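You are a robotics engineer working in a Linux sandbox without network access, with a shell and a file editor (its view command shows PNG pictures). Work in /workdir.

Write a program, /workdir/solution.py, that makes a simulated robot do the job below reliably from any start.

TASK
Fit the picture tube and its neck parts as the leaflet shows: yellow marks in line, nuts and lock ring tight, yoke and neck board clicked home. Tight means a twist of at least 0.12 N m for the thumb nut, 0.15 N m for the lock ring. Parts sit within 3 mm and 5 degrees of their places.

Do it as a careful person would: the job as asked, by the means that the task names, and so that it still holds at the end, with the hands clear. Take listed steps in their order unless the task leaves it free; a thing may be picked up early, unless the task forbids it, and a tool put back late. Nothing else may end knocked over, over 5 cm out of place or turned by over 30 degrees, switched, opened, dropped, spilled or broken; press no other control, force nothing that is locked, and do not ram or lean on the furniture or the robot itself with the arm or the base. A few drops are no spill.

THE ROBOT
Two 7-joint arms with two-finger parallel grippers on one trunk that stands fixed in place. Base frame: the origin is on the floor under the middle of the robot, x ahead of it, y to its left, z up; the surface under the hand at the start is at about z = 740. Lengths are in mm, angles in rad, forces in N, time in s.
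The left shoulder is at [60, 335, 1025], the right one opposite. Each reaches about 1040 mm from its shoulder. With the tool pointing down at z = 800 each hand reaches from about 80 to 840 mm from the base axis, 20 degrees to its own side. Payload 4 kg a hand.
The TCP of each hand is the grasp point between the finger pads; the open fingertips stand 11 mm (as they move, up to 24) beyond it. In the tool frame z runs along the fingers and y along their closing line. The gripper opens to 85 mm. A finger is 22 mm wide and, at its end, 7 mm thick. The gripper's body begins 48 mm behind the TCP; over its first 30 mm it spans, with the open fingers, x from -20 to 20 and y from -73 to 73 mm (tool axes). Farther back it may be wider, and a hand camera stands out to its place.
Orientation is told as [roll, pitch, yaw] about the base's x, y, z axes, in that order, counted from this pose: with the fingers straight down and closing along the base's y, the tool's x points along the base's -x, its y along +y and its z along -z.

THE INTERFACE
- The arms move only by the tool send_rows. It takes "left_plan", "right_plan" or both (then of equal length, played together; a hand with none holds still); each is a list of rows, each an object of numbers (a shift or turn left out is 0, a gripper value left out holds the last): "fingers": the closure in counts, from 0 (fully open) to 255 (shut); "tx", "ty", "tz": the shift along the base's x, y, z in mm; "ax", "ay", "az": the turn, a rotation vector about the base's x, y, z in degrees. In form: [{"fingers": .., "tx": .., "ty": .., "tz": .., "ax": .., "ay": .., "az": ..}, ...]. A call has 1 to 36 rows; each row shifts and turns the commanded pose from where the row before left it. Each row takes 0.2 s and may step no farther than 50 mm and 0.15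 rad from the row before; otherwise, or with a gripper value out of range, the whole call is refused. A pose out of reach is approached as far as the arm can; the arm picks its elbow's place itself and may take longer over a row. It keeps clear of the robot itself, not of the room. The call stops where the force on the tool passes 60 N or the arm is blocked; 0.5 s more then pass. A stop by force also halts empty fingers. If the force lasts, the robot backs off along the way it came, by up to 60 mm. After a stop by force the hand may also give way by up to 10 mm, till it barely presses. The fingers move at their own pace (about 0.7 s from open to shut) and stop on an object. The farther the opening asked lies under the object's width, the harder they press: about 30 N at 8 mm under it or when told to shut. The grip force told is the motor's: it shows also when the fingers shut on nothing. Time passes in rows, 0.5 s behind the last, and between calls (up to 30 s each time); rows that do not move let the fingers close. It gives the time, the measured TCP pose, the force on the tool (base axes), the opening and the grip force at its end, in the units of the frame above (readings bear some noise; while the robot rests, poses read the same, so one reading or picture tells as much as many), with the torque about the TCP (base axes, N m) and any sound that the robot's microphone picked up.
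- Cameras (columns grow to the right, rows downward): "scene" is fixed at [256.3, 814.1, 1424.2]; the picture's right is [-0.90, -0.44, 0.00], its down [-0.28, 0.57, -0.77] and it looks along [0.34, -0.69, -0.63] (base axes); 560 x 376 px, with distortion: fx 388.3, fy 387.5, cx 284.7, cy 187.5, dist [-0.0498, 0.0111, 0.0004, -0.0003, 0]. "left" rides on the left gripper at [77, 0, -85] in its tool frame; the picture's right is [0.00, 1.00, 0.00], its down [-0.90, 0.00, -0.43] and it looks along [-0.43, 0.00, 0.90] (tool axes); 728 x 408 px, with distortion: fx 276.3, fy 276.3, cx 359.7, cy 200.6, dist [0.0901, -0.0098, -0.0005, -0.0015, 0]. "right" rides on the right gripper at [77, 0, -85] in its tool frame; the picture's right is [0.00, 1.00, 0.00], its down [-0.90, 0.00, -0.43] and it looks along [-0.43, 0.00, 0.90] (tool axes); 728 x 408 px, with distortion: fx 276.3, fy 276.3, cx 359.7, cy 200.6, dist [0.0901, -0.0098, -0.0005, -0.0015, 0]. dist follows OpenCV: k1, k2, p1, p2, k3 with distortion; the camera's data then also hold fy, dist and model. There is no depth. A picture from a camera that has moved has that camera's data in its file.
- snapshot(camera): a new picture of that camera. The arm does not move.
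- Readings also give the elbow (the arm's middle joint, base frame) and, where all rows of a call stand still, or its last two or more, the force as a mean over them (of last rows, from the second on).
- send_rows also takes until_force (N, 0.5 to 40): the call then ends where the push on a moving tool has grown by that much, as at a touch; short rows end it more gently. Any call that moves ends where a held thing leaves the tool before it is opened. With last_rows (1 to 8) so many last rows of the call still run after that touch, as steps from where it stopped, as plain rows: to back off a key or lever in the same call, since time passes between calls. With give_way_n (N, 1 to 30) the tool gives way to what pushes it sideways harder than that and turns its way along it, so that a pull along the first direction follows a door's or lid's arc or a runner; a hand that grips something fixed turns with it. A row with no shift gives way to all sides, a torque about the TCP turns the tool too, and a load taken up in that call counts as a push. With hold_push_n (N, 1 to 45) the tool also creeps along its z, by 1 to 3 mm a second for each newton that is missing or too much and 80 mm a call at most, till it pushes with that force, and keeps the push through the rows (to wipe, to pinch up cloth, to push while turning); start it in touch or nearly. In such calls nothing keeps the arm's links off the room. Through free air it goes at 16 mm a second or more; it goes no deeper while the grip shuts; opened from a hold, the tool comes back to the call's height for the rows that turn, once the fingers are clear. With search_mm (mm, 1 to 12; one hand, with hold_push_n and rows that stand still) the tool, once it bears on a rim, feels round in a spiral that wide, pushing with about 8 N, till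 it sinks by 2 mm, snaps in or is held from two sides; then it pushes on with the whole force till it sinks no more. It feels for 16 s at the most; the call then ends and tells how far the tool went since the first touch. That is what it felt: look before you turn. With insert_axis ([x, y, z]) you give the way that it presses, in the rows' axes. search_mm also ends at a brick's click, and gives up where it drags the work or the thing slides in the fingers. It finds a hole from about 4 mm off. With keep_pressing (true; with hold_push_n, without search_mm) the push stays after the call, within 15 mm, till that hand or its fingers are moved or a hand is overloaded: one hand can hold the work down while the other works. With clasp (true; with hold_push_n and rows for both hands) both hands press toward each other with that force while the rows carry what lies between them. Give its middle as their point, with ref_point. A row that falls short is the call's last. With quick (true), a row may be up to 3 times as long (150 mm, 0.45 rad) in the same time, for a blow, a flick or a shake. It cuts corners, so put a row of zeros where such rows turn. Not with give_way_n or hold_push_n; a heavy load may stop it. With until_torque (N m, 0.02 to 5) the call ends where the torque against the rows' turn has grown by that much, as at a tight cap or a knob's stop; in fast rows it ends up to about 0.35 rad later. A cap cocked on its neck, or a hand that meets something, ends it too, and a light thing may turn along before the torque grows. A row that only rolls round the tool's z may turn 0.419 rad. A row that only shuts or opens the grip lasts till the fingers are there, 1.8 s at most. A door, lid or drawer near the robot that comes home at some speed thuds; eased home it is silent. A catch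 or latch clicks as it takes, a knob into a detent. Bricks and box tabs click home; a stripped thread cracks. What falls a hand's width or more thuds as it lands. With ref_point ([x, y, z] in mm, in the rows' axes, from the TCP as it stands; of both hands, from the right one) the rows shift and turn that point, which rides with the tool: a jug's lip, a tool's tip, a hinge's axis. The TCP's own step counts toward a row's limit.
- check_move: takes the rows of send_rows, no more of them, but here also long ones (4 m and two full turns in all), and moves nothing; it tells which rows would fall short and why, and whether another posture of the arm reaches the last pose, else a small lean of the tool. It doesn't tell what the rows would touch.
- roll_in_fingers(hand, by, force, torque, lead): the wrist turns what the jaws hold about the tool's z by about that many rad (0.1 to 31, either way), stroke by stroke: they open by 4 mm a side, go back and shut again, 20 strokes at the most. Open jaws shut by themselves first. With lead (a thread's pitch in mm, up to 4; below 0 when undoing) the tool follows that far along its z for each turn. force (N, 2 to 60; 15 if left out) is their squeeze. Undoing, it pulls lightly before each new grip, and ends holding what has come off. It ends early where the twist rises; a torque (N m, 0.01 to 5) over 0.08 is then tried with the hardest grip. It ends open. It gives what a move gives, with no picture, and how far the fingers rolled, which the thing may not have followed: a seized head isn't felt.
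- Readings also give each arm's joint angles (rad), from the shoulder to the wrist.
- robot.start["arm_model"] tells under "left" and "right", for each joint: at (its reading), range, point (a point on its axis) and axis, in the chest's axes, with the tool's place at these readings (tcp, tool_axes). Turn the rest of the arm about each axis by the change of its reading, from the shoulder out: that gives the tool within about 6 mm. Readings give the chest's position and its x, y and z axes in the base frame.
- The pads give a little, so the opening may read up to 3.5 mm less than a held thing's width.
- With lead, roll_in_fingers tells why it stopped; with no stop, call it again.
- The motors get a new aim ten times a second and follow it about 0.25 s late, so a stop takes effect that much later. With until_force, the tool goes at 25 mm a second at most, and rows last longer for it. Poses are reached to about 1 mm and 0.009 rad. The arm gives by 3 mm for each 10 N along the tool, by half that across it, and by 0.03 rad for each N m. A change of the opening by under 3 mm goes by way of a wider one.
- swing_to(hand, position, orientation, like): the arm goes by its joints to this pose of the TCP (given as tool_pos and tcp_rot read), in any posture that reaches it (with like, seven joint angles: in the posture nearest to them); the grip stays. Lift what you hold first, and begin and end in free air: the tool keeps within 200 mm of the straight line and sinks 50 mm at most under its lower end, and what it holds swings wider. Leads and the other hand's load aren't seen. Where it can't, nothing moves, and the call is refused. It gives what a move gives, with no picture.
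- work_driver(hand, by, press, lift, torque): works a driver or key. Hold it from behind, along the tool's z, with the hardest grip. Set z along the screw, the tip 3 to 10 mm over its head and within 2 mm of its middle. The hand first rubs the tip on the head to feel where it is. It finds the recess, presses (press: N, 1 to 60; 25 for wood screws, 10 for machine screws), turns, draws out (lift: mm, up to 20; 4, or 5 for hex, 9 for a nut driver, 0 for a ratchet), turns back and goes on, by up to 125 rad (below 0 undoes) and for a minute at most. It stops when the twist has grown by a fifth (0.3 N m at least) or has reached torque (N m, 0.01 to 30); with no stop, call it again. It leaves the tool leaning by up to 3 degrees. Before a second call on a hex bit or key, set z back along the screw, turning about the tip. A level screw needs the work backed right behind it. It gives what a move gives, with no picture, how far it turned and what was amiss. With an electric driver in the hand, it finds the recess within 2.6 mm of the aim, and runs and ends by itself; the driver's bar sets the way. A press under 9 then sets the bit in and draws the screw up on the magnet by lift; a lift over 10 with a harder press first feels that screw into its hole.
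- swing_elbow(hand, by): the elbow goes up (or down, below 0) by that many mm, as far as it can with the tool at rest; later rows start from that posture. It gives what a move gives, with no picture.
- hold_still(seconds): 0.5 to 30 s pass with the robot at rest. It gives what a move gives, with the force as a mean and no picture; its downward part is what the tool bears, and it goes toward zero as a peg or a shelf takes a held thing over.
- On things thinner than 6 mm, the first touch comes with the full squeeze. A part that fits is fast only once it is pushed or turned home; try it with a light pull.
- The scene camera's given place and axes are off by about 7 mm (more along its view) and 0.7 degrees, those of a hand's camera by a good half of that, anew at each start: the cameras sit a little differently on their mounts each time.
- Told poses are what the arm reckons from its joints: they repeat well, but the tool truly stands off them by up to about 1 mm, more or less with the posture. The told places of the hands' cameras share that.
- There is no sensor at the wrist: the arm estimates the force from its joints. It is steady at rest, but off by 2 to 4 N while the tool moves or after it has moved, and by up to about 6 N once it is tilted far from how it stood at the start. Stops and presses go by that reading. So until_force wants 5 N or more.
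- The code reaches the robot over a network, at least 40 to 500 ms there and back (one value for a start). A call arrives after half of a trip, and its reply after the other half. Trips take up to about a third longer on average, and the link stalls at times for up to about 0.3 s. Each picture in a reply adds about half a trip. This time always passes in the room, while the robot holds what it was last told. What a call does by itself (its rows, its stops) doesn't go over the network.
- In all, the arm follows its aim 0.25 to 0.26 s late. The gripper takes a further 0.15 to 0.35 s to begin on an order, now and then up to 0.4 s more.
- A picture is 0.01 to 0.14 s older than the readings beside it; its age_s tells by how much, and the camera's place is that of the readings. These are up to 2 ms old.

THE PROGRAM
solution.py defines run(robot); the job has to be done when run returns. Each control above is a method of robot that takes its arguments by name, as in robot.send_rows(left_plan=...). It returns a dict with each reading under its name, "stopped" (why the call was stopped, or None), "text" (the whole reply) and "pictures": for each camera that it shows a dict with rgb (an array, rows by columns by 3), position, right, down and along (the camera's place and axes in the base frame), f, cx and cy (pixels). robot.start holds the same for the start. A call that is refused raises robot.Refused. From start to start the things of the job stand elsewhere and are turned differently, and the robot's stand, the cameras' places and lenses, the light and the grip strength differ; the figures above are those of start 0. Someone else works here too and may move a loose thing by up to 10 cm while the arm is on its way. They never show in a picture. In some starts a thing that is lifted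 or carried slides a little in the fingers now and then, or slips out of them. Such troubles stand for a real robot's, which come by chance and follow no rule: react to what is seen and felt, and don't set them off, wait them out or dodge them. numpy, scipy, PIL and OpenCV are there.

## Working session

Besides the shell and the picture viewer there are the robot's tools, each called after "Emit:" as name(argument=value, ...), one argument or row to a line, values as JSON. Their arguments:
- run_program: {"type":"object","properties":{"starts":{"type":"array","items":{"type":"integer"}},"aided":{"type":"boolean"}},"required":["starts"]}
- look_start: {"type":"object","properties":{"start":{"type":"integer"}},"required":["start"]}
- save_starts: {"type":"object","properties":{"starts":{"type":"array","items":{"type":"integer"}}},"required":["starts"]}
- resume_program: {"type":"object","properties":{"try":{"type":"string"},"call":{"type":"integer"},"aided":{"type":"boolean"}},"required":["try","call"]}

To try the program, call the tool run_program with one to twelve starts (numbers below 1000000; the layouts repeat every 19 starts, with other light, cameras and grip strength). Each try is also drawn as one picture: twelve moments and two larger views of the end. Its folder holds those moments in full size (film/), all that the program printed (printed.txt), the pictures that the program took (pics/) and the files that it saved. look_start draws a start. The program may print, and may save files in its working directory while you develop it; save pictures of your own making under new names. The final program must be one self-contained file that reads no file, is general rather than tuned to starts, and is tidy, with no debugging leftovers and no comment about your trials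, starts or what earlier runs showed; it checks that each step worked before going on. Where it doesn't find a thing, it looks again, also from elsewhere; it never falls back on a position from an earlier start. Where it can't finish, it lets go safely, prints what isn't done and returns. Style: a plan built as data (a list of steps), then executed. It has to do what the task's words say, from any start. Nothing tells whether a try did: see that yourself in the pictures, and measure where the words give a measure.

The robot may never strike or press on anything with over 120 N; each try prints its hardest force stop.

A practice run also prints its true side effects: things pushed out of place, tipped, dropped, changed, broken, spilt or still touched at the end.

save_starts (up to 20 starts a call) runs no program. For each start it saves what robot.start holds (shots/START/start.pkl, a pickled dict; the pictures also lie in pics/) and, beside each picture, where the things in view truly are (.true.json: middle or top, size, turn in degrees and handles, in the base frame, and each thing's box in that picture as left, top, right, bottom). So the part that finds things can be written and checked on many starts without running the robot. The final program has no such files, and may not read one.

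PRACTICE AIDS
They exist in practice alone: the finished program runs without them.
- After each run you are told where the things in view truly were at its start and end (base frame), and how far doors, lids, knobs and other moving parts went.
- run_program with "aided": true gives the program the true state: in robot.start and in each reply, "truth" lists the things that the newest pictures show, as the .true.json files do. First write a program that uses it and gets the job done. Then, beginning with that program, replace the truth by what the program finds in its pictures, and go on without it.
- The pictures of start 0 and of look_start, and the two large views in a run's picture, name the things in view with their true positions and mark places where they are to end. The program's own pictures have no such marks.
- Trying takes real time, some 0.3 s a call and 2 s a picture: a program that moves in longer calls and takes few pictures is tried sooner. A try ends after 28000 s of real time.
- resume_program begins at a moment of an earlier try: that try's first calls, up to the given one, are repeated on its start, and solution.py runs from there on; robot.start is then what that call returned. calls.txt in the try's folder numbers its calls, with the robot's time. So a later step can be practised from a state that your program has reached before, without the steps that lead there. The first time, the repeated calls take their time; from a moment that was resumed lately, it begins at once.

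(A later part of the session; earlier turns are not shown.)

```bash
cd /workdir; cat src/a_geometry.py src/e_hand.py
```

```text
"""Fits the picture tube and its neck parts into the television front, as the leaflet shows.

Every part has a small model of coloured convex solids. The hand cameras find a part by its colours and fit the
model's outline to the pictures; the same solids keep the hands clear. PLAN, at the end, lists the steps.
Lengths are in mm, angles in degrees, poses are 4 x 4 matrices in the base frame.
"""
import contextlib
import functools
import itertools
from collections import namedtuple

import cv2
import numpy as np
from scipy.spatial.transform import Rotation

TABLE = 740.0
UP = np.array([0.0, 0.0, 1.0])


# ---------------------------------------------------------------------------------------------------- poses

def frame(position=(0, 0, 0), turn=(0, 0, 0)):
    """The pose with this position and this rotation vector."""
    pose = np.eye(4)
    pose[:3, :3] = Rotation.from_rotvec(turn, degrees=True).as_matrix()
    pose[:3, 3] = position
    return pose


def shift(x=0.0, y=0.0, z=0.0):
    return frame((x, y, z))


def spin(angle):
    return frame(turn=(0, 0, angle))


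def inverse(pose):
    return np.linalg.inv(pose)


def place(pose, points):
    return np.asarray(points, float) @ pose[:3, :3].T + pose[:3, 3]


def turn_of(pose):
    return Rotation.from_matrix(pose[:3, :3]).as_rotvec(degrees=True)


def yaw_of(pose):
    """The turn about the vertical that is left once the pose's z is set upright."""
    return np.degrees(np.arctan2(pose[..., 1, 0] - pose[..., 0, 1], pose[..., 0, 0] + pose[..., 1, 1]))


def tilt_of(pose):
    return angle_between(pose[..., :3, 2], UP)


def wrap(angle):
    return (angle + 180.0) % 360.0 - 180.0


def bearing(vectors):
    return np.degrees(np.arctan2(np.asarray(vectors)[..., 1], np.asarray(vectors)[..., 0]))


def angle_between(a, b):
    return np.degrees(np.arccos(np.clip((a * b).sum(axis=-1), -1, 1)))


def unit(vectors):
    return vectors / (np.linalg.norm(vectors, axis=-1, keepdims=True) + 1e-12)


def apart(a, b):
    """The distance and the angle between two poses."""
    return np.linalg.norm(a[:3, 3] - b[:3, 3]), np.linalg.norm(turn_of(inverse(a) @ b))


def alike(poses, pose, distance, angle):
    """Which of the poses lie within this distance and this angle of a pose."""
    trace = (poses[..., :3, :3] * pose[:3, :3]).sum(axis=(-2, -1))
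    near = np.linalg.norm(poses[..., :3, 3] - pose[:3, 3], axis=-1) < distance
    return near & (trace > 1 + 2 * np.cos(np.radians(angle)))


# --------------------------------------------------------------------------------------------------- solids

def circle(radius, z, x=0.0, y=0.0):
    angles = np.linspace(0, 2 * np.pi, int(np.clip(radius * 2.5, 16, 40)), endpoint=False)
    return np.c_[x + radius * np.cos(angles), y + radius * np.sin(angles), np.full(len(angles), float(z))]


def oblong(half_x, half_y, corner, z):
    """A rectangle with round corners."""
    points = [(sx * (half_x - corner) + corner * np.cos(a), sy * (half_y - corner) + corner * np.sin(a), z)
              for k, (sx, sy) in enumerate(((1, 1), (-1, 1), (-1, -1), (1, -1)))
              for a in np.radians(90 * k + np.linspace(0, 90, 8))]
    return np.array(points)


class Solid:
    """A convex body between two level outlines, the upper over the lower; bore is a Solid cut out of it."""

    def __init__(self, low, high, colour, bore=None, at=np.eye(4), traced=True):
        self.colour, self.bore, self.traced = colour, bore, traced
        low, high = place(at, low), place(at, high)
        after = np.roll(np.arange(len(low)), -1)
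        sides = unit(np.cross(high[after] - low, high - low[after]))
        cap = np.tile(at[:3, 2], (len(low), 1))
        self.corners = np.r_[low, high]
        self.normals = np.r_[sides, -cap[:1], cap[:1]]
        self.offsets = (self.corners @ self.normals.T).max(axis=0)
        self.middle = self.corners.mean(axis=0)
        self.radius = np.linalg.norm(self.corners - self.middle, axis=1).max()
        self.edges = [(low, low[after], sides, -cap), (high, high[after], sides, cap),
                      (low[after], high[after], sides, sides[after])]
        if bore is not None:
            self.edges += [(start, end, -side, face) for start, end, side, face in bore.edges[:2]]

    def span(self, origin, rays, faces=slice(None)):
        """How far along each ray it enters and leaves."""
        slope = rays @ self.normals[faces].T
        reach = (self.offsets[faces] - self.normals[faces] @ origin) / np.where(abs(slope) < 1e-9, 1e-9, slope)
        return np.where(slope <= -1e-9, reach, 0).max(axis=1), np.where(slope > -1e-9, reach, np.inf).min(axis=1)

    def hit(self, origin, rays):
        """How far along each unit ray it is met, or infinity."""
        depth = np.full(len(rays), np.inf)
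        near = np.linalg.norm(np.cross(rays, self.middle - origin), axis=1) < self.radius
        if near.any():
            enter, leave = self.span(origin, rays[near])
            if self.bore is not None:
                first, last = self.bore.span(origin, rays[near], slice(-2))
                enter = np.where((first <= enter) & (enter < last), last, enter)
            depth[near] = np.where(enter < leave, enter, np.inf)
        return depth

    def filling(self, count):
        """Points spread through the solid."""
        low, high = np.split(self.corners, 2)
        around, up, out = (np.arange(1, count + 1)[:, None] * (0.8192, 0.6710, 0.5497) % 1).T
        index, part = np.divmod(around * len(low), 1)
        rim = [ring[index.astype(int)] * (1 - part[:, None]) + np.roll(ring, -1, 0)[index.astype(int)] * part[:, None]
               for ring in (low, high)]
        hollow = 0 if self.bore is None else self.bore.radius / self.radius
        out = 0.95 * np.sqrt(hollow + (1 - hollow) * out)[:, None]
        low, high = (ring.mean(axis=0) + (edge - ring.mean(axis=0)) * out for ring, edge in zip((low, high), rim))
        return low + (high - low) * (0.05 + 0.9 * up[:, None])

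    def distance(self, points, hollow=False, faces=slice(None)):
        """A lower bound of each point's distance; below 0 inside. The bore is filled unless hollow is asked for."""
        outside = (points @ self.normals[faces].T - self.offsets[faces]).max(axis=1)
        return np.maximum(outside, -self.bore.distance(points, faces=slice(-2))) if hollow and self.bore else outside


def box(xs, ys, zs, colour, **more):
    outline = [(xs[0], ys[0]), (xs[1], ys[0]), (xs[1], ys[1]), (xs[0], ys[1])]
    return Solid(*[np.c_[outline, [z] * 4] for z in zs], colour, **more)


def drum(radius, zs, colour, top=None, bore=None, x=0.0, y=0.0, **more):
    low = circle(radius, zs[0], x, y)
    high = np.c_[(low[:, :2] - (x, y)) * (top or radius) / radius + (x, y), low[:, 2] * 0 + zs[1]]
    hole = drum(bore, zs, colour, x=x, y=y, **more) if bore else None
    return Solid(low, high, colour, hole, **more)


class Model:
    """A thing made of solids, with points along their edges, `pitch` apart."""

    def __init__(self, solids, pitch=1.5):
        self.solids = solids
        self.colours = np.array([solid.colour for solid in solids] + [""])
        self.corners = np.concatenate([solid.corners for solid in solids])
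        self.middle = (self.corners.min(axis=0) + self.corners.max(axis=0)) / 2
        self.radius = np.linalg.norm(self.corners - self.middle, axis=1).max()
        samples = []
        for index, solid in enumerate(solids):
            for start, end, face, other in (e for edges in solid.edges for e in zip(*edges) if solid.traced):
                count = max(1, int(np.linalg.norm(end - start) / pitch))
                samples += [np.r_[start + (end - start) * (k + 0.5) / count, unit(end - start), face, other, index]
                            for k in range(count)]
        samples = np.reshape(samples, (-1, 13))
        self.points, self.tangents, self.faces, self.others = np.split(samples[:, :12], 4, axis=1)
        self.owners = samples[:, 12].astype(int)
        spread = np.arange(0, len(samples), 1 + len(samples) // 120)
        outward = (1.5 + self.radius / 45) * unit(self.faces + self.others)[spread]
        self.targets = np.concatenate([solid.filling(max(8, 100 // len(solids))) for solid in solids]
                                      + [self.points[spread] + side * outward for side in (-1, 1.5)])

    def cast(self, pose, origin, rays):
        """For each ray from origin: the index of the first solid it meets (or -1), and how far off."""
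        origin, rays = place(inverse(pose), origin), rays @ pose[:3, :3]
        if not (np.linalg.norm(np.cross(rays, self.middle - origin), axis=1) < self.radius).any():
            return np.full(len(rays), -1), np.full(len(rays), np.inf)
        depths = np.array([solid.hit(origin, rays) for solid in self.solids])
        depth = depths.min(axis=0)
        return np.where(np.isfinite(depth), depths.argmin(axis=0), -1), depth

    def distance(self, pose, points, hollow=False):
        points = place(inverse(pose), points)
        return np.min([solid.distance(points, hollow) for solid in self.solids], axis=0)


# ------------------------------------------------------------------------------------------------------ hands

DOWN = frame(turn=(0, 180, 0))
UPPER_ARM, FOREARM, WRIST, REACH = 420.8, 314.3, 310.0, 724.0


class Setback(Exception):
    """Something went wrong that another attempt may put right."""


class Slip(Setback):
    """The held part has left the fingers."""


class Stuck(Setback):
    """The arm hasn't got to where it was sent."""


class Astray(Setback):
    """The front isn't where it was."""


def tool_pose(position, yaw, lean=(0, 0)):
    """Fingers down, turned by yaw, then leant by a level rotation vector."""
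    return frame(position, (*lean, 0)) @ spin(yaw) @ DOWN


def lean_of(pose):
    """The level rotation vector that takes the vertical to the pose's z."""
    return unit(np.cross(UP, pose[:3, 2]))[:2] * tilt_of(pose)


def counts(gap):
    return float(np.interp(gap, (0, 8.4, 18.1, 32.2, 45.2, 58.2, 72.2, 85.3), (255, 230, 200, 160, 120, 80, 40, 0)))


@functools.lru_cache(maxsize=None)
def hull(gap):
    """Points that fill the hand, its camera and the wrist, in the tool frame."""
    bulk = [box((56, 107), (-28, 28), (-120, -73), ""), box((-63, 60), (-25, 25), (-145, -86), ""),
            box((40, 80), (-48, 48), (-205, -140), ""), drum(50, (-260, -95), "")]
    return np.concatenate([np.r_[solid.corners, solid.filling(int(min(5 * solid.radius, 400)))]
                           for solid in gripper(gap).solids + bulk])


class Hand:
    """One arm with its gripper and camera. held is the part in its fingers, grip that part's pose in the tool frame."""

    def __init__(self, robot, side):
        self.robot, self.side = robot, side
        arm = robot.start["arm_model"][side]
        self.shoulder = np.add(arm["point"][1], robot.start["chest position"])
        self.outward = np.sign(self.shoulder[1])
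        self.sense = np.sign(np.dot(arm["axis"][6], arm["tool_axes"][2]))
        self.eye, self.held, self.grip, self.clicked, self.unreached = Eye(), None, None, False, []
        self.rest = self.facing(np.array([470, 500 * self.outward, 1080]), 180 - 110 * self.outward)
        self.note(robot.start)

    def note(self, reply):
        self.pose = frame(reply[self.side + "_tool_pos"])
        self.pose[:3, :3] = Rotation.from_euler("xyz", reply[self.side + "_tcp_rot"]).as_matrix() @ DOWN[:3, :3]
        self.gap = reply[self.side + "_finger_gap"]
        self.joints = np.array(reply[self.side + "_joint angles"])
        heard = " ".join(line for line in reply["text"].splitlines() if "heard" in line)
        self.clicked |= "snap" in heard or "click" in heard

    def look(self):
        return View(self.eye, self.robot.snapshot(camera=self.side)["pictures"][self.side], self.gap)

    def wrist(self, poses):
        return poses[..., :3, 3] - WRIST * poses[..., :3, 2] - self.shoulder

    def heading(self, poses):
        """The tool's yaw against the arm's direction, 0 to 360; the wrist can't turn through 0."""
        return (yaw_of(poses @ DOWN) - bearing(self.wrist(poses))) % 360

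    def facing(self, position, heading):
        return tool_pose(position, bearing(position - self.shoulder) + heading)

    def strain(self, poses):
        """How near these tool poses take the arm, elbow up, to its limits: 0 is at ease, over 1 is too much."""
        wrist, along = self.wrist(poses), poses[..., :3, 2]
        reach, side = np.linalg.norm(wrist, axis=-1), unit(np.cross(UP, wrist))
        bend = np.arccos(np.clip((reach ** 2 + FOREARM ** 2 - UPPER_ARM ** 2) / (2 * reach * FOREARM), -1, 1))
        forearm = unit(wrist) * np.cos(bend)[..., None] + np.cross(side, unit(wrist)) * np.sin(bend)[..., None]
        hinge, pitch = unit(np.cross(forearm, along)), angle_between(forearm, along)
        twist = np.maximum(angle_between(hinge, -poses[..., :3, 1]), abs(self.heading(poses) - 180))
        other_shoulder = np.linalg.norm(wrist + self.shoulder * (0, 2, 0), axis=-1)
        failures = sum(alike(poses, pose, 70, 25) for pose in self.unreached) + 0 * reach
        return np.max([(reach - 660) / (REACH - 660), (320 - reach) / 70, (400 - other_shoulder) / 120,
                       (pitch - 95) / 17, np.minimum((35 - pitch) / 25, 0.9), (angle_between(hinge, side) - 45) / 50,
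                       (twist - 110) / 40, (0.88 + 0.08 * failures) * (failures > 0)], axis=0)

    @property
    def twisted(self):
        """Whether the wrist has flipped over or the elbow has swung far aside."""
        return self.joints[5] < -0.1 or abs(self.joints[2]) > 1.75

    def within_reach(self, pose, spare=6):
        """The pose, drawn level toward or away from the shoulder as far as the arm needs."""
        wrist = self.wrist(pose)
        out = np.linalg.norm(wrist[:2])
        most = np.sqrt((REACH - spare) ** 2 - wrist[2] ** 2)
        return shift(*wrist[:2] / out * (np.clip(out, min(spare * 8, 380), most) - out)) @ pose

    def way(self, goals, step, turn):
        """Poses from here through the goals, at most step and turn apart, without winding the wrist past its end."""
        poses = [self.pose]
        wound = 180 - self.sense * np.degrees(self.joints[6])
        heading = wound + wrap(self.heading(self.pose) - wound)
        for goal in goals:
            start = poses[-1]
            change = wrap(self.heading(goal) - heading)
            if abs(change) > 30:
                change = self.heading(goal) - heading
            twist = change + wrap(bearing(self.wrist(goal)) - bearing(self.wrist(start)))
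            first = np.r_[start[:3, 3], yaw_of(start @ DOWN), lean_of(start @ DOWN)]
            last = np.r_[goal[:3, 3], first[3] + twist, lean_of(goal @ DOWN)]
            count = max(np.linalg.norm((last - first)[:3]) / step, np.linalg.norm((last - first)[3:]) / turn, 0.5)
            poses += [tool_pose(at[:3], at[3], at[4:]) for at in np.linspace(first, last, int(np.ceil(count)) + 1)[1:]]
            heading += change
        return poses

    def send(self, rows, **options):
        """Plays rows, as far as the arm can follow them; tells why they were stopped, if they were."""
        for first in range(0, len(rows), 36):
            reply = self.robot.send_rows(**{self.side + "_plan": rows[first:first + 36]}, **options)
            self.note(reply)
            if self.held and self.gap < self.held.grip.width - 4:
                raise Slip(f"the {self.held.kind.name} slipped from the fingers")
            if reply["stopped"] or "out of reach" in reply["text"]:
                return reply["stopped"]
        return None

    def near_enough(self, goal):
        """The goal, less a turn too small for the arm to follow; the held part's foot still gets to its place."""
        if apart(self.pose, goal)[1] > 0.6:
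            return goal
        foot = self.grip[:3, 3] if self.held else (0, 0, 20)
        return shift(*place(goal, foot) - place(self.pose, foot)) @ self.pose

    def move(self, *goals, step=45, turn=7.5, gap=None, **options):
        poses = self.way([self.near_enough(goal) for goal in goals], step, turn)
        fingers = {} if gap is None else {"fingers": counts(gap)}
        steps = [np.r_[b[:3, 3] - a[:3, 3], turn_of(b @ inverse(a))].tolist() for a, b in zip(poses, poses[1:])]
        return self.send([dict(zip(("tx", "ty", "tz", "ax", "ay", "az"), row), **fingers) for row in steps], **options)

    def settle(self, goal, within=0.5):
        """Makes small corrections until the hand stands at the goal."""
        for _ in range(3):
            distance, angle = apart(self.pose, self.near_enough(goal))
            if distance < within and angle < 0.6:
                return
            if distance < 30 and angle < 20:
                self.move(goal, step=15)
        if max(apart(self.pose, goal)) > max(within, 2.5):
            self.unreached.append(goal)
            raise Stuck(f"the {self.side} hand can't get to its place")

    def fingers(self, gap):
        self.send([{"fingers": counts(gap)}])

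    def swing(self, goal):
        """Goes to a pose in free air by the joints, into the plain posture with the elbow up."""
        like = [-self.sense * np.radians(bearing(self.wrist(goal))), 0.5, 0, 1.2, 0, 1.5,
                self.sense * np.radians(180 - self.heading(goal))]
        try:
            self.note(self.robot.swing_to(hand=self.side, position=goal[:3, 3].tolist(), like=np.array(like).tolist(),
                                          orientation=Rotation.from_matrix((goal @ DOWN)[:3, :3]).as_euler("xyz").tolist()))
        except self.robot.Refused:
            self.move(goal)
```

```bash
cd /workdir; cat dev/hook.py; cat dev/chaos.py; cat dev/build.py; cat /tmp/sub.py
```

```text
# ---- development hook
import pickle, time, traceback
np.set_printoptions(suppress=True, precision=1, linewidth=250)
_L = {'f': None, 'n': 0, 't': 0.0, 'truth': None}
def log(*a):
    if _L['f'] is None: _L['f'] = open('log.txt', 'w')
    print(*a, file=_L['f'], flush=True)
_TN={'front':'television front','tube':'picture tube','nut':'thumb nut','yoke':'deflection yoke','lock ring':'lock ring','neck board':'neck board',**{c+' ring':c+' magnet ring' for c in('purple','white','green')}}
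def _vs(thing, pose=None):
    pose = thing.pose if pose is None else pose
    m = place(pose, thing.kind.model.middle); s = '%s %s y%.1f t%.1f' % (thing.kind.name, m, yaw_of(pose), tilt_of(pose))
    T = _L['truth']
    if T:
        tt = [t for t in (T['things'] if isinstance(T, dict) else T) if t['name'] == _TN[thing.kind.name]]
        if tt:
            t = min(tt, key=lambda t: np.linalg.norm(m - t['centre']))
            s += ' | err %s dy%.0f truetilt %s foot %s' % (m - t['centre'], wrap(yaw_of(pose) - t['yaw']) * thing.kind.marked, t['tilt'], t['foot_top_z'][0])
    return s
class Proxy:
    def __init__(self, robot):
        self.r, self.start, self.Refused = robot, robot.start, robot.Refused
    def __getattr__(self, name):
        def call(**kw):
            try: r = getattr(self.r, name)(**kw)
            except self.Refused as e:
                log('   REFUSED', name, str(e)[:300]); raise
            _L['n'] += 1; _L['t'] = r.get('time', _L['t'])
            if 'truth' in r and name == 'snapshot': _L['truth'] = r['truth']
            if name == 'snapshot':
                r['pictures'][kw['camera']]['n'] = _L['n']; return r
            side = kw.get('hand') or ('left' if 'left_plan' in kw else 'right')
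            rows = kw.get(side + '_plan', [])
            tot = np.array([sum(x.get(k, 0) for x in rows) for k in ('tx', 'ty', 'tz', 'ax', 'ay', 'az')])
            f = [x['fingers'] for x in rows if 'fingers' in x]
            extra = [l[:160] for l in r['text'].split('\n') if l.strip() and not l.startswith(('left_', 'right_', 'time', 'chest', 'truth', 'left joints', 'right joints', 'stopped in'))]
            log('   #%d %.1f %s %s n%d %s%s %s -> %s %s F%s T%s g%.1f/%.0f q%s %s %s' % (_L['n'], _L['t'], name[:5], side[0], len(rows), tot, ' f%d' % f[-1] if f else '',
                {k: v for k, v in kw.items() if k.startswith(('until', 'hold', 'search'))} or '', np.array(r[side + '_tool_pos']), np.degrees(r[side + '_tcp_rot']), np.array(r[side + '_force']),
                r[side + '_wrist_torque'], r[side + '_finger_gap'], r[side + '_grip_force'], np.degrees(r[side + '_joint angles']).round().astype(int), 'STOP ' + r['stopped'][:75] if r['stopped'] else '', extra or ''))
            return r
        return call
_vinit = View.__init__
def _vi(self, eye, picture, gap):
    _vinit(self, eye, picture, gap); self.n = picture.get('n', 0)
View.__init__ = _vi
def _state(job):
    ix = lambda t: job.things.index(t) if t in job.things else None
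    vd = lambda v: (v.n, 'right' if v.eye is job.hands[0].eye else 'left', v.gap)
    return dict(n=_L['n'], things=[(t.kind.name, t.pose.copy(), t.fitted, [vd(v) for v in t.views], list(t.shunned)) for t in job.things],
                hands=[dict(pose=h.pose, gap=h.gap, joints=h.joints, mount=h.eye.mount, grey=h.eye.grey, held=ix(h.held), grip=h.grip, shoulder=h.shoulder, sense=h.sense) for h in job.hands],
                active=job.hands.index(job.active), overview=[vd(v) for v in job.overview], seated={k: ix(v) for k, v in job.seated.items()})
_S = []
def _keep(job, tag, **more):
    _S.append(dict(_state(job), tag=tag, **more))
def _wrap(name, before=None, after=None):
    inner = getattr(Job, name)
    def outer(self, *a, **k):
        t0 = time.process_time(); memo = before(self, *a, **k) if before else None
        try: r = inner(self, *a, **k)
        except Setback as e:
            log('  ', name, 'SETBACK', e, '@%d' % _L['n'], _refs(), _last['fit'][1:]); raise
        if after: log('  ', name, after(self, memo, r, *a, **k), 'cpu%.1f' % (time.process_time() - t0))
        return r
    setattr(Job, name, outer)
_last = {}
_fit, _refine = fit, refine
def fit(*a, **k):
    _last['fit'] = r = _fit(*a, **k); return r
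def refine(*a, **k):
    r = _refine(*a, **k); _last.setdefault('ref', []).append('%.2f(c%.2f e%.2f)' % r[1:]); return r
def _refs(): return ' '.join(_last.pop('ref', [])[-4:])
def _b(tag):
    def before(job, *a, **k):
        _last.pop('ref', None); _keep(job, tag, args=[job.things.index(x) if isinstance(x, Thing) else x if isinstance(x, (list, str)) else x.n if isinstance(x, View) else None for x in a])
        return _S[-1]
    return before
_wrap('sight', _b('sight'), lambda j, m, r, thing, hand: '%s@%d %s moved %s %s' % ('' if r else 'NOTSEEN ', _L['n'], _vs(thing), np.array(apart(m['things'][m['args'][0]][1], thing.pose)), _refs()))
def _held(j, m, r, hand, view):
    j.scene(); old = hand.pose @ m['hands'][m['active']]['grip']; th = hand.held
    return '@%d %s change %s %s %s' % (view.n, _vs(th), (th.pose - old)[:3, 3], turn_of(th.pose @ inverse(old)), _refs())
_wrap('check_held', _b('held'), _held)
def _work(j, m, r, view, guides):
    ch = j.front.pose @ inverse(m['things'][j.things.index(j.front)][1]); g = j.fitted(*guides)[0]
    at = g.pose[:3, 3] + (0, 0, 150 * (g is not j.front))
    return '@%d %s change %s %s e%.2f n%d' % (view.n, _vs(g), place(ch, at) - at, turn_of(ch), *_last['fit'][1:])
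_wrap('check_work', _b('work'), _work)
def _seat(j, m, r, hand, th, seat):
    return '@%d %s %s off %s turned %.1f' % (_L['n'], _vs(th), _refs(), np.array(apart(th.pose, _last['fit'].pose)), r)
_wrap('check_seated', _b('seated'), _seat)
_wrap('survey', None, lambda j, m, r, w: '\n' + '\n'.join('      ' + _vs(t) for t in j.things) + '\n      ' + str([(h.eye.grey, (inverse(MOUNT) @ h.eye.mount)[:3, 3], turn_of(inverse(MOUNT) @ h.eye.mount)) for h in j.hands]))
_wrap('choose', None, lambda j, m, r, th, seat: r[0] and '%s direct=%s lean %.0f heading %.0f>%.0f strain %.2f %.2f' % (r[0].hand.side, r[1], tilt_of(r[0].grasp @ DOWN), r[0].hand.heading(th.pose @ r[0].grasp), r[0].hand.heading(r[0].goal @ r[0].grasp), r[0].hand.strain(th.pose @ r[0].grasp), r[0].hand.strain(r[0].goal @ r[0].grasp)))
for _n in ('grasp', 'put', 'set_down', 'seek', 'slide', 'screw', 'find_work', 'straighten'):
    _wrap(_n, lambda j, *a, _n=_n, **k: log('  ', _n))
_perform = Job.perform
def _perf(self, step, *a, **k):
    log('STEP', step.label, step.action.__name__, '#%d t%.0f' % (_L['n'], _L['t'])); _keep(self, 'step', step=[s is step for s in PLAN].index(True))
    try: ok = _perform(self, step, *a, **k)
    finally: pickle.dump(_S, open('states.pkl', 'wb'))
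    return ok
Job.perform = _perf
_run = run
def run(robot):
    try: _run(Proxy(robot))
    except Exception:
        log(traceback.format_exc()); print(traceback.format_exc()[-600:])
    finally:
        pickle.dump(_S, open('states.pkl', 'wb')); print('calls', _L['n'], 'time', _L['t'], 'cpu %.0f' % time.process_time())
# ---- development: every part is let go once on its way
_rng = np.random.default_rng(int(time.time() * 1000) % 100000)
_send = Hand.send
_arm = {'on': False, 'done': set(), 'step': None}
PLAN[:] = [s for s in PLAN if s.action is Job.fit_part]
def _dropping(self, rows, **o):
    if _arm['on'] and self.held and len(rows) > 3 and 'until_force' not in o:
        k = int(_rng.integers(1, min(len(rows), 14))); _arm['on'] = False
        rows = [dict(r) for r in rows[:k + 3]]
        for r in rows[k:]: r['fingers'] = counts(self.held.grip.opening + 10)
        th, self.held = self.held, None
        _send(self, rows, **o); self.held = th
        log('DROP natural', th.kind.name, k)
        raise Slip('injected at row %d' % k)
    return _send(self, rows, **o)
Hand.send = _dropping
_put = Job.put
def _chaos(self, hand, seat, goal):
    th = hand.held; label = _arm['step'].label
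    if label in _arm['done'] or label in ('tube', 'nut 4', 'white ring 2', 'green ring 2'): return _put(self, hand, seat, goal)
    _arm['done'].add(label)
    def let_go(pose):
        self.travel(hand, pose @ inverse(hand.grip)); hand.held = None; hand.fingers(th.grip.opening); hand.held = th
        log('DROP placed', label); raise Slip('injected')
    stance = frame(turn=turn_of(goal))
    if label in ('nut 1', 'purple ring 1', 'lock ring'):
        at = place(self.front.pose, (_rng.uniform(98, 118), _rng.uniform(-30, 20), 60)); let_go(shift(*at) @ stance)
    if label == 'white ring 1':
        let_go(shift(z=seat.stops[0]) @ goal)
    if label in ('neck board', 'yoke'):
        self.scene(); mv = self.plan(th, self.rests(th, [t @ frame(turn=(0, 75 if label == 'yoke' else 70, 0)) @ r for t in yaws(30) for r in yaws(30 if label == 'yoke' else 90)]), 30)
        if mv: let_go(shift(z=8 if label == 'yoke' else 45) @ mv.goal)
    _arm['on'] = True
    try: return _put(self, hand, seat, goal)
    finally: _arm['on'] = False
Job.put = _chaos
_perform2 = Job.perform
def _p2(self, step, *a, **k):
    _arm['step'] = step; return _perform2(self, step, *a, **k) or step.label != 'tube'
Job.perform = _p2
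import glob,sys
src=''.join(open(f).read() for f in sorted(glob.glob('/workdir/src/[a-z]_*.py')))
for f in sys.argv[1:]: src+='\n\n'+open(f).read()
open('/workdir/solution.py','w').write(src)
def sub(path, old, new):
    s=open(path).read(); assert s.count(old)==1,(path,old,s.count(old)); open(path,'w').write(s.replace(old,new))
def between(path, a, b, new):
    s=open(path).read(); i=s.index(a); j=s.index(b,i+1); open(path,'w').write(s[:i]+new+s[j:])
```

```bash
cd /workdir; cat src/b_models.py; grep -n -A25 'STEP purple ring 1' runs/024_start4/log.txt | head -5
```

```text
# ---------------------------------------------------------------------------------------------------- models

# The bounds of hue, saturation and brightness (the grey bench has 1); a colour may have several sets.
COLOURS = {
    "red": [((-3, 15), (0.33, 2), (0.2, 9))],
    "copper": [((12, 28), (0.42, 2), (0.2, 9))],
    "brown": [((19, 36), (0.3, 2), (0.3, 9))],
    "brass": [((32, 45), (0.28, 2), (0.2, 9)), ((32, 70), (0.17, 0.55), (1.2, 9))],
    "mirror": [((24, 45), (0.28, 2), (0.2, 9)), ((32, 70), (0.17, 0.55), (1.2, 9)), ((9, 45), (0.66, 2), (0.2, 9))],
    "glare": [((32, 45), (0.28, 2), (0.2, 9)), ((32, 70), (0.17, 2), (1.2, 9)), (None, (-1, 2), (1.45, 9))],
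    "sheen": [((9, 45), (0.28, 2), (0.2, 9)), ((32, 70), (0.17, 2), (1.2, 9)), (None, (-1, 2), (1.45, 9))],
    "yellow": [((40, 62), (0.42, 2), (0.55, 9))],
    "green": [((114, 154), (0.26, 2), (0.4, 9))],
    "purple": [((252, 292), (0.26, 2), (0.4, 9))],
    "glass": [((75, 190), (0.025, 0.17), (0.35, 1.3))],
    "white": [(None, (-1, 0.2), (1.15, 9))],
    "ivory": [(None, (-1, 0.3), (0.6, 9))],
    "metal": [(None, (-1, 0.22), (0.5, 9))],
    "black": [(None, (-1, 0.24), (-1, 0.62))],
    "pitch": [(None, (-1, 0.3), (-1, 0.4))],
    "dull": [(None, (-1, 0.2), (0.15, 1.05))],
    "bench": [(None, (-1, 0.12), (0.6, 1.24))],
    "hole": [(None, (-1, 2), (-1, 0.7))],
}
BENCH_LIKE = ("ivory", "metal", "dull")
STUDS = [(80, 64), (-80, -64), (80, -64), (-80, 64)]


def front_model():
    (back, ahead), side, wall, floor = (-100, 149.7), 81.85, 19.7, 3.9
    solids = [box((122 - 17, 143), (-62, -16), (floor, 5.5), "brown", traced=False),
              drum(22, (floor, 13), "metal", top=13, x=122, y=28, traced=False),
              drum(12, (13, 21), "black", x=122, y=28, traced=False),
              box((-12, 12), (-side, -61.9), (floor, floor + 0.3), "yellow"),
              box((-12, 12), (-side - 0.3, -side + 2.8), (7.8, wall + 0.3), "yellow")]
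    for xs, ys, top in (((back, ahead), (-side, 2.5 - side), wall), ((back, ahead), (side - 2.5, side), wall),
                        ((back, back + 2.5), (-side, side), wall), ((ahead - 2.5, ahead), (-side, side), wall),
                        ((back, ahead), (-side, -42.4), floor), ((back, ahead), (42.4, side), floor),
                        ((back, -55.25), (-side, side), floor), ((55.25, ahead), (-side, side), floor)):
        solids.append(box(xs, ys, (0, top), "red"))
    for x, y in STUDS:
        solids += [drum(7, (floor, 26.5), "red", x=x, y=y), drum(2.45, (26.5, 37.2), "metal", x=x, y=y),
                   drum(2.45, (37.2, 39.2), "metal", top=1.5, x=x, y=y)]
    return Model(solids, 3)


def tube_model():
    solids = [Solid(oblong(63.5, 50.7, 18.2, 0), oblong(64.5, 51.7, 18.2, 11.9), "glass", traced=False),
              Solid(oblong(65.3, 52.5, 19, 11.9), oblong(65.3, 52.5, 19, 27.5), "metal"),
              Solid(oblong(64.5, 51.7, 18.2, 27.5), oblong(61.95, 49.4, 19.8, 37.8), "glass"),
              Solid(oblong(61.95, 49.4, 19.8, 37.8), oblong(50, 41.9, 26, 56), "black"),
              Solid(oblong(50, 41.9, 26, 56), oblong(26.05, 26.05, 26.04, 77.7), "black"),
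              drum(26.04, (77.7, 103.1), "glass", top=11.8), drum(11, (103.1, 176), "clear", traced=False),
              drum(6, (176, 184), "clear", traced=False), drum(4.4, (184, 184.4), "ivory"),
              box((-12, 12), (-52.8, -51.7), (12.4, 27), "yellow"),
              box((-13, 13), (-8.04, 8.04), (-0.5, 0.2), "yellow", at=frame((0, -46.17, 47), (69.7, 0, 0)))]
    for x, y in STUDS:
        at = shift(x, y) @ spin(bearing((x, 1.128 * y)))
        solids += [drum(8.8, (21.1, 22.7), "metal", bore=3.75, at=at),
                   box((-32, -5), (-6.8, 6.8), (21.1, 22.7), "metal", at=at)]
    return Model(solids, 2.5)


def ring_model(colour):
    """A magnet ring; the sides of a white one lie in shade and are of no use to the eye."""
    layers = [((0, 3.9), "clear"), ((3.9, 4), colour)] if colour == "white" else [((0, 4), colour)]
    return Model([solid for zs, tone in layers for solid in (
        drum(21.04, zs, tone, bore=14.6, traced=tone == colour),
        box((19, 29.9), (-3.74, 3.74), zs, tone, traced=tone == colour))], 1.2)


FRONT, TUBE = front_model(), tube_model()
NUT = Model([drum(6.74, (0.02, 7.7), "mirror"), drum(8.15, (7.7, 17.7), "mirror"), drum(8.15, (17.7, 17.9), "glare"),
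             drum(6.74, (0, 0.02), "sheen"), drum(2.6, (-0.05, 17.95), "hole")], 1)
YOKE = Model([drum(29.06, (0, 8.5), "ivory"), drum(28.4, (8.5, 24.9), "copper", top=22.7),
              drum(22.66, (24.9, 36.1), "black"), drum(14, (36.1, 73.6), "ivory", bore=11.6),
              box((-10.8, 10.8), (-28.9, -18), (20.3, 33.8), "yellow")])
LOCK = Model([drum(20.2, (0, 11.6), "pitch", bore=14.55), drum(20.2, (11.6, 11.8), "dull", bore=14.55)], 1.2)
BOARD = Model([drum(13, (0, 11.6), "ivory"), box((-25, 25), (-25, 25), (11.6, 13.2), "brown"),
               box((-8.85, 8.85), (-9.9, 11.9), (13.2, 27.7), "ivory"),
               box((-10.95, 10.95), (-24, -16.3), (13.2, 20.9), "yellow")])


def finger_tip(gap):
    """How far the fingertips stand beyond the TCP at this opening."""
    return 24.3 - 57.15 + np.sqrt(57.15 ** 2 - (gap / 2 - 6.2) ** 2)


def slab(outline, span, colour, at, **more):
    return Solid(*[np.c_[outline, [z] * len(outline)] for z in span], colour, at=at, **more)


@functools.lru_cache(maxsize=None)
def gripper(gap):
    """The fingers, their links, the gripper's body and the camera, in the tool frame."""
    half, tip = gap / 2 + 0.13, finger_tip(gap)
    elbow = np.array([55.4, -63.5]) + np.array([6.7, -23.8]) * (gap / 85) ** 0.9
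    pad = [(-10.9, tip - 37.3), (10.9, tip - 37.3), (10.9, tip - 3), (8.9, tip), (-8.9, tip), (-10.9, tip - 3)]
    inner = [(half + 2, tip - 37), (8, -72), (20, -82), (half + 17, tip - 46), (half + 12, tip - 37)]
    outer = [(half + 7, tip - 36), (half + 7, tip - 50), elbow + (-6, -6), elbow + (6, -4), (half + 32, tip - 47)]
    solids = []
    for side in (spin(0), spin(180)):
        across, along = side @ frame(turn=(90, 0, 0)), side @ spin(90) @ frame(turn=(90, 0, 0))
        solids += [slab(pad, (-half - 1.65, -half), "black", across), slab(pad, (-half - 6.75, -half - 1.65), "metal", across),
                   slab([(half + 6.75, tip - 5), (half + 6.75, tip - 40), (half + 16, tip - 40), (half + 11, tip - 5)],
                        (-7.5, 7.5), "black", along, traced=False),
                   slab(inner, (-19.5, 19.5), "black", along, traced=False),
                   slab(outer, (-13.5, 13.5), "black", along, traced=False)]
    return Model(solids + [box((-20, 20), (-38, 38), (-100, -48), "black", traced=False)], 1)
291:STEP purple ring 1 fit_part #217 t459
292-   choose right direct=True lean 0 heading 289>116 strain 0.50 0.00 cpu0.3
293-   #218 465.6 send_ r n25 [-134.4 -271.4 -161.4   -0.4    0.2  153.7] f74  -> [ 385.9 -217.2  858.9] [  -0.3    0.1 -100.6] F[1.  1.1 1.1] T[-0.09, 0.1, -0.08] g60.2/0 q[  8  22 -14 120   8  38  52]  
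294-   sight @219 purple ring [ 385.8 -218.   757.2] y83.1 t0.0 | err [-1.2 -2.  -0.8] dy0 truetilt 0 foot 756.0 moved [0.7 0.3] 0.89(c0.96 e0.86) 0.89(c0.96 e0.85) cpu0.5
295-   choose right direct=True lean 0 heading 289>116 strain 0.51 0.00 cpu0.3
```

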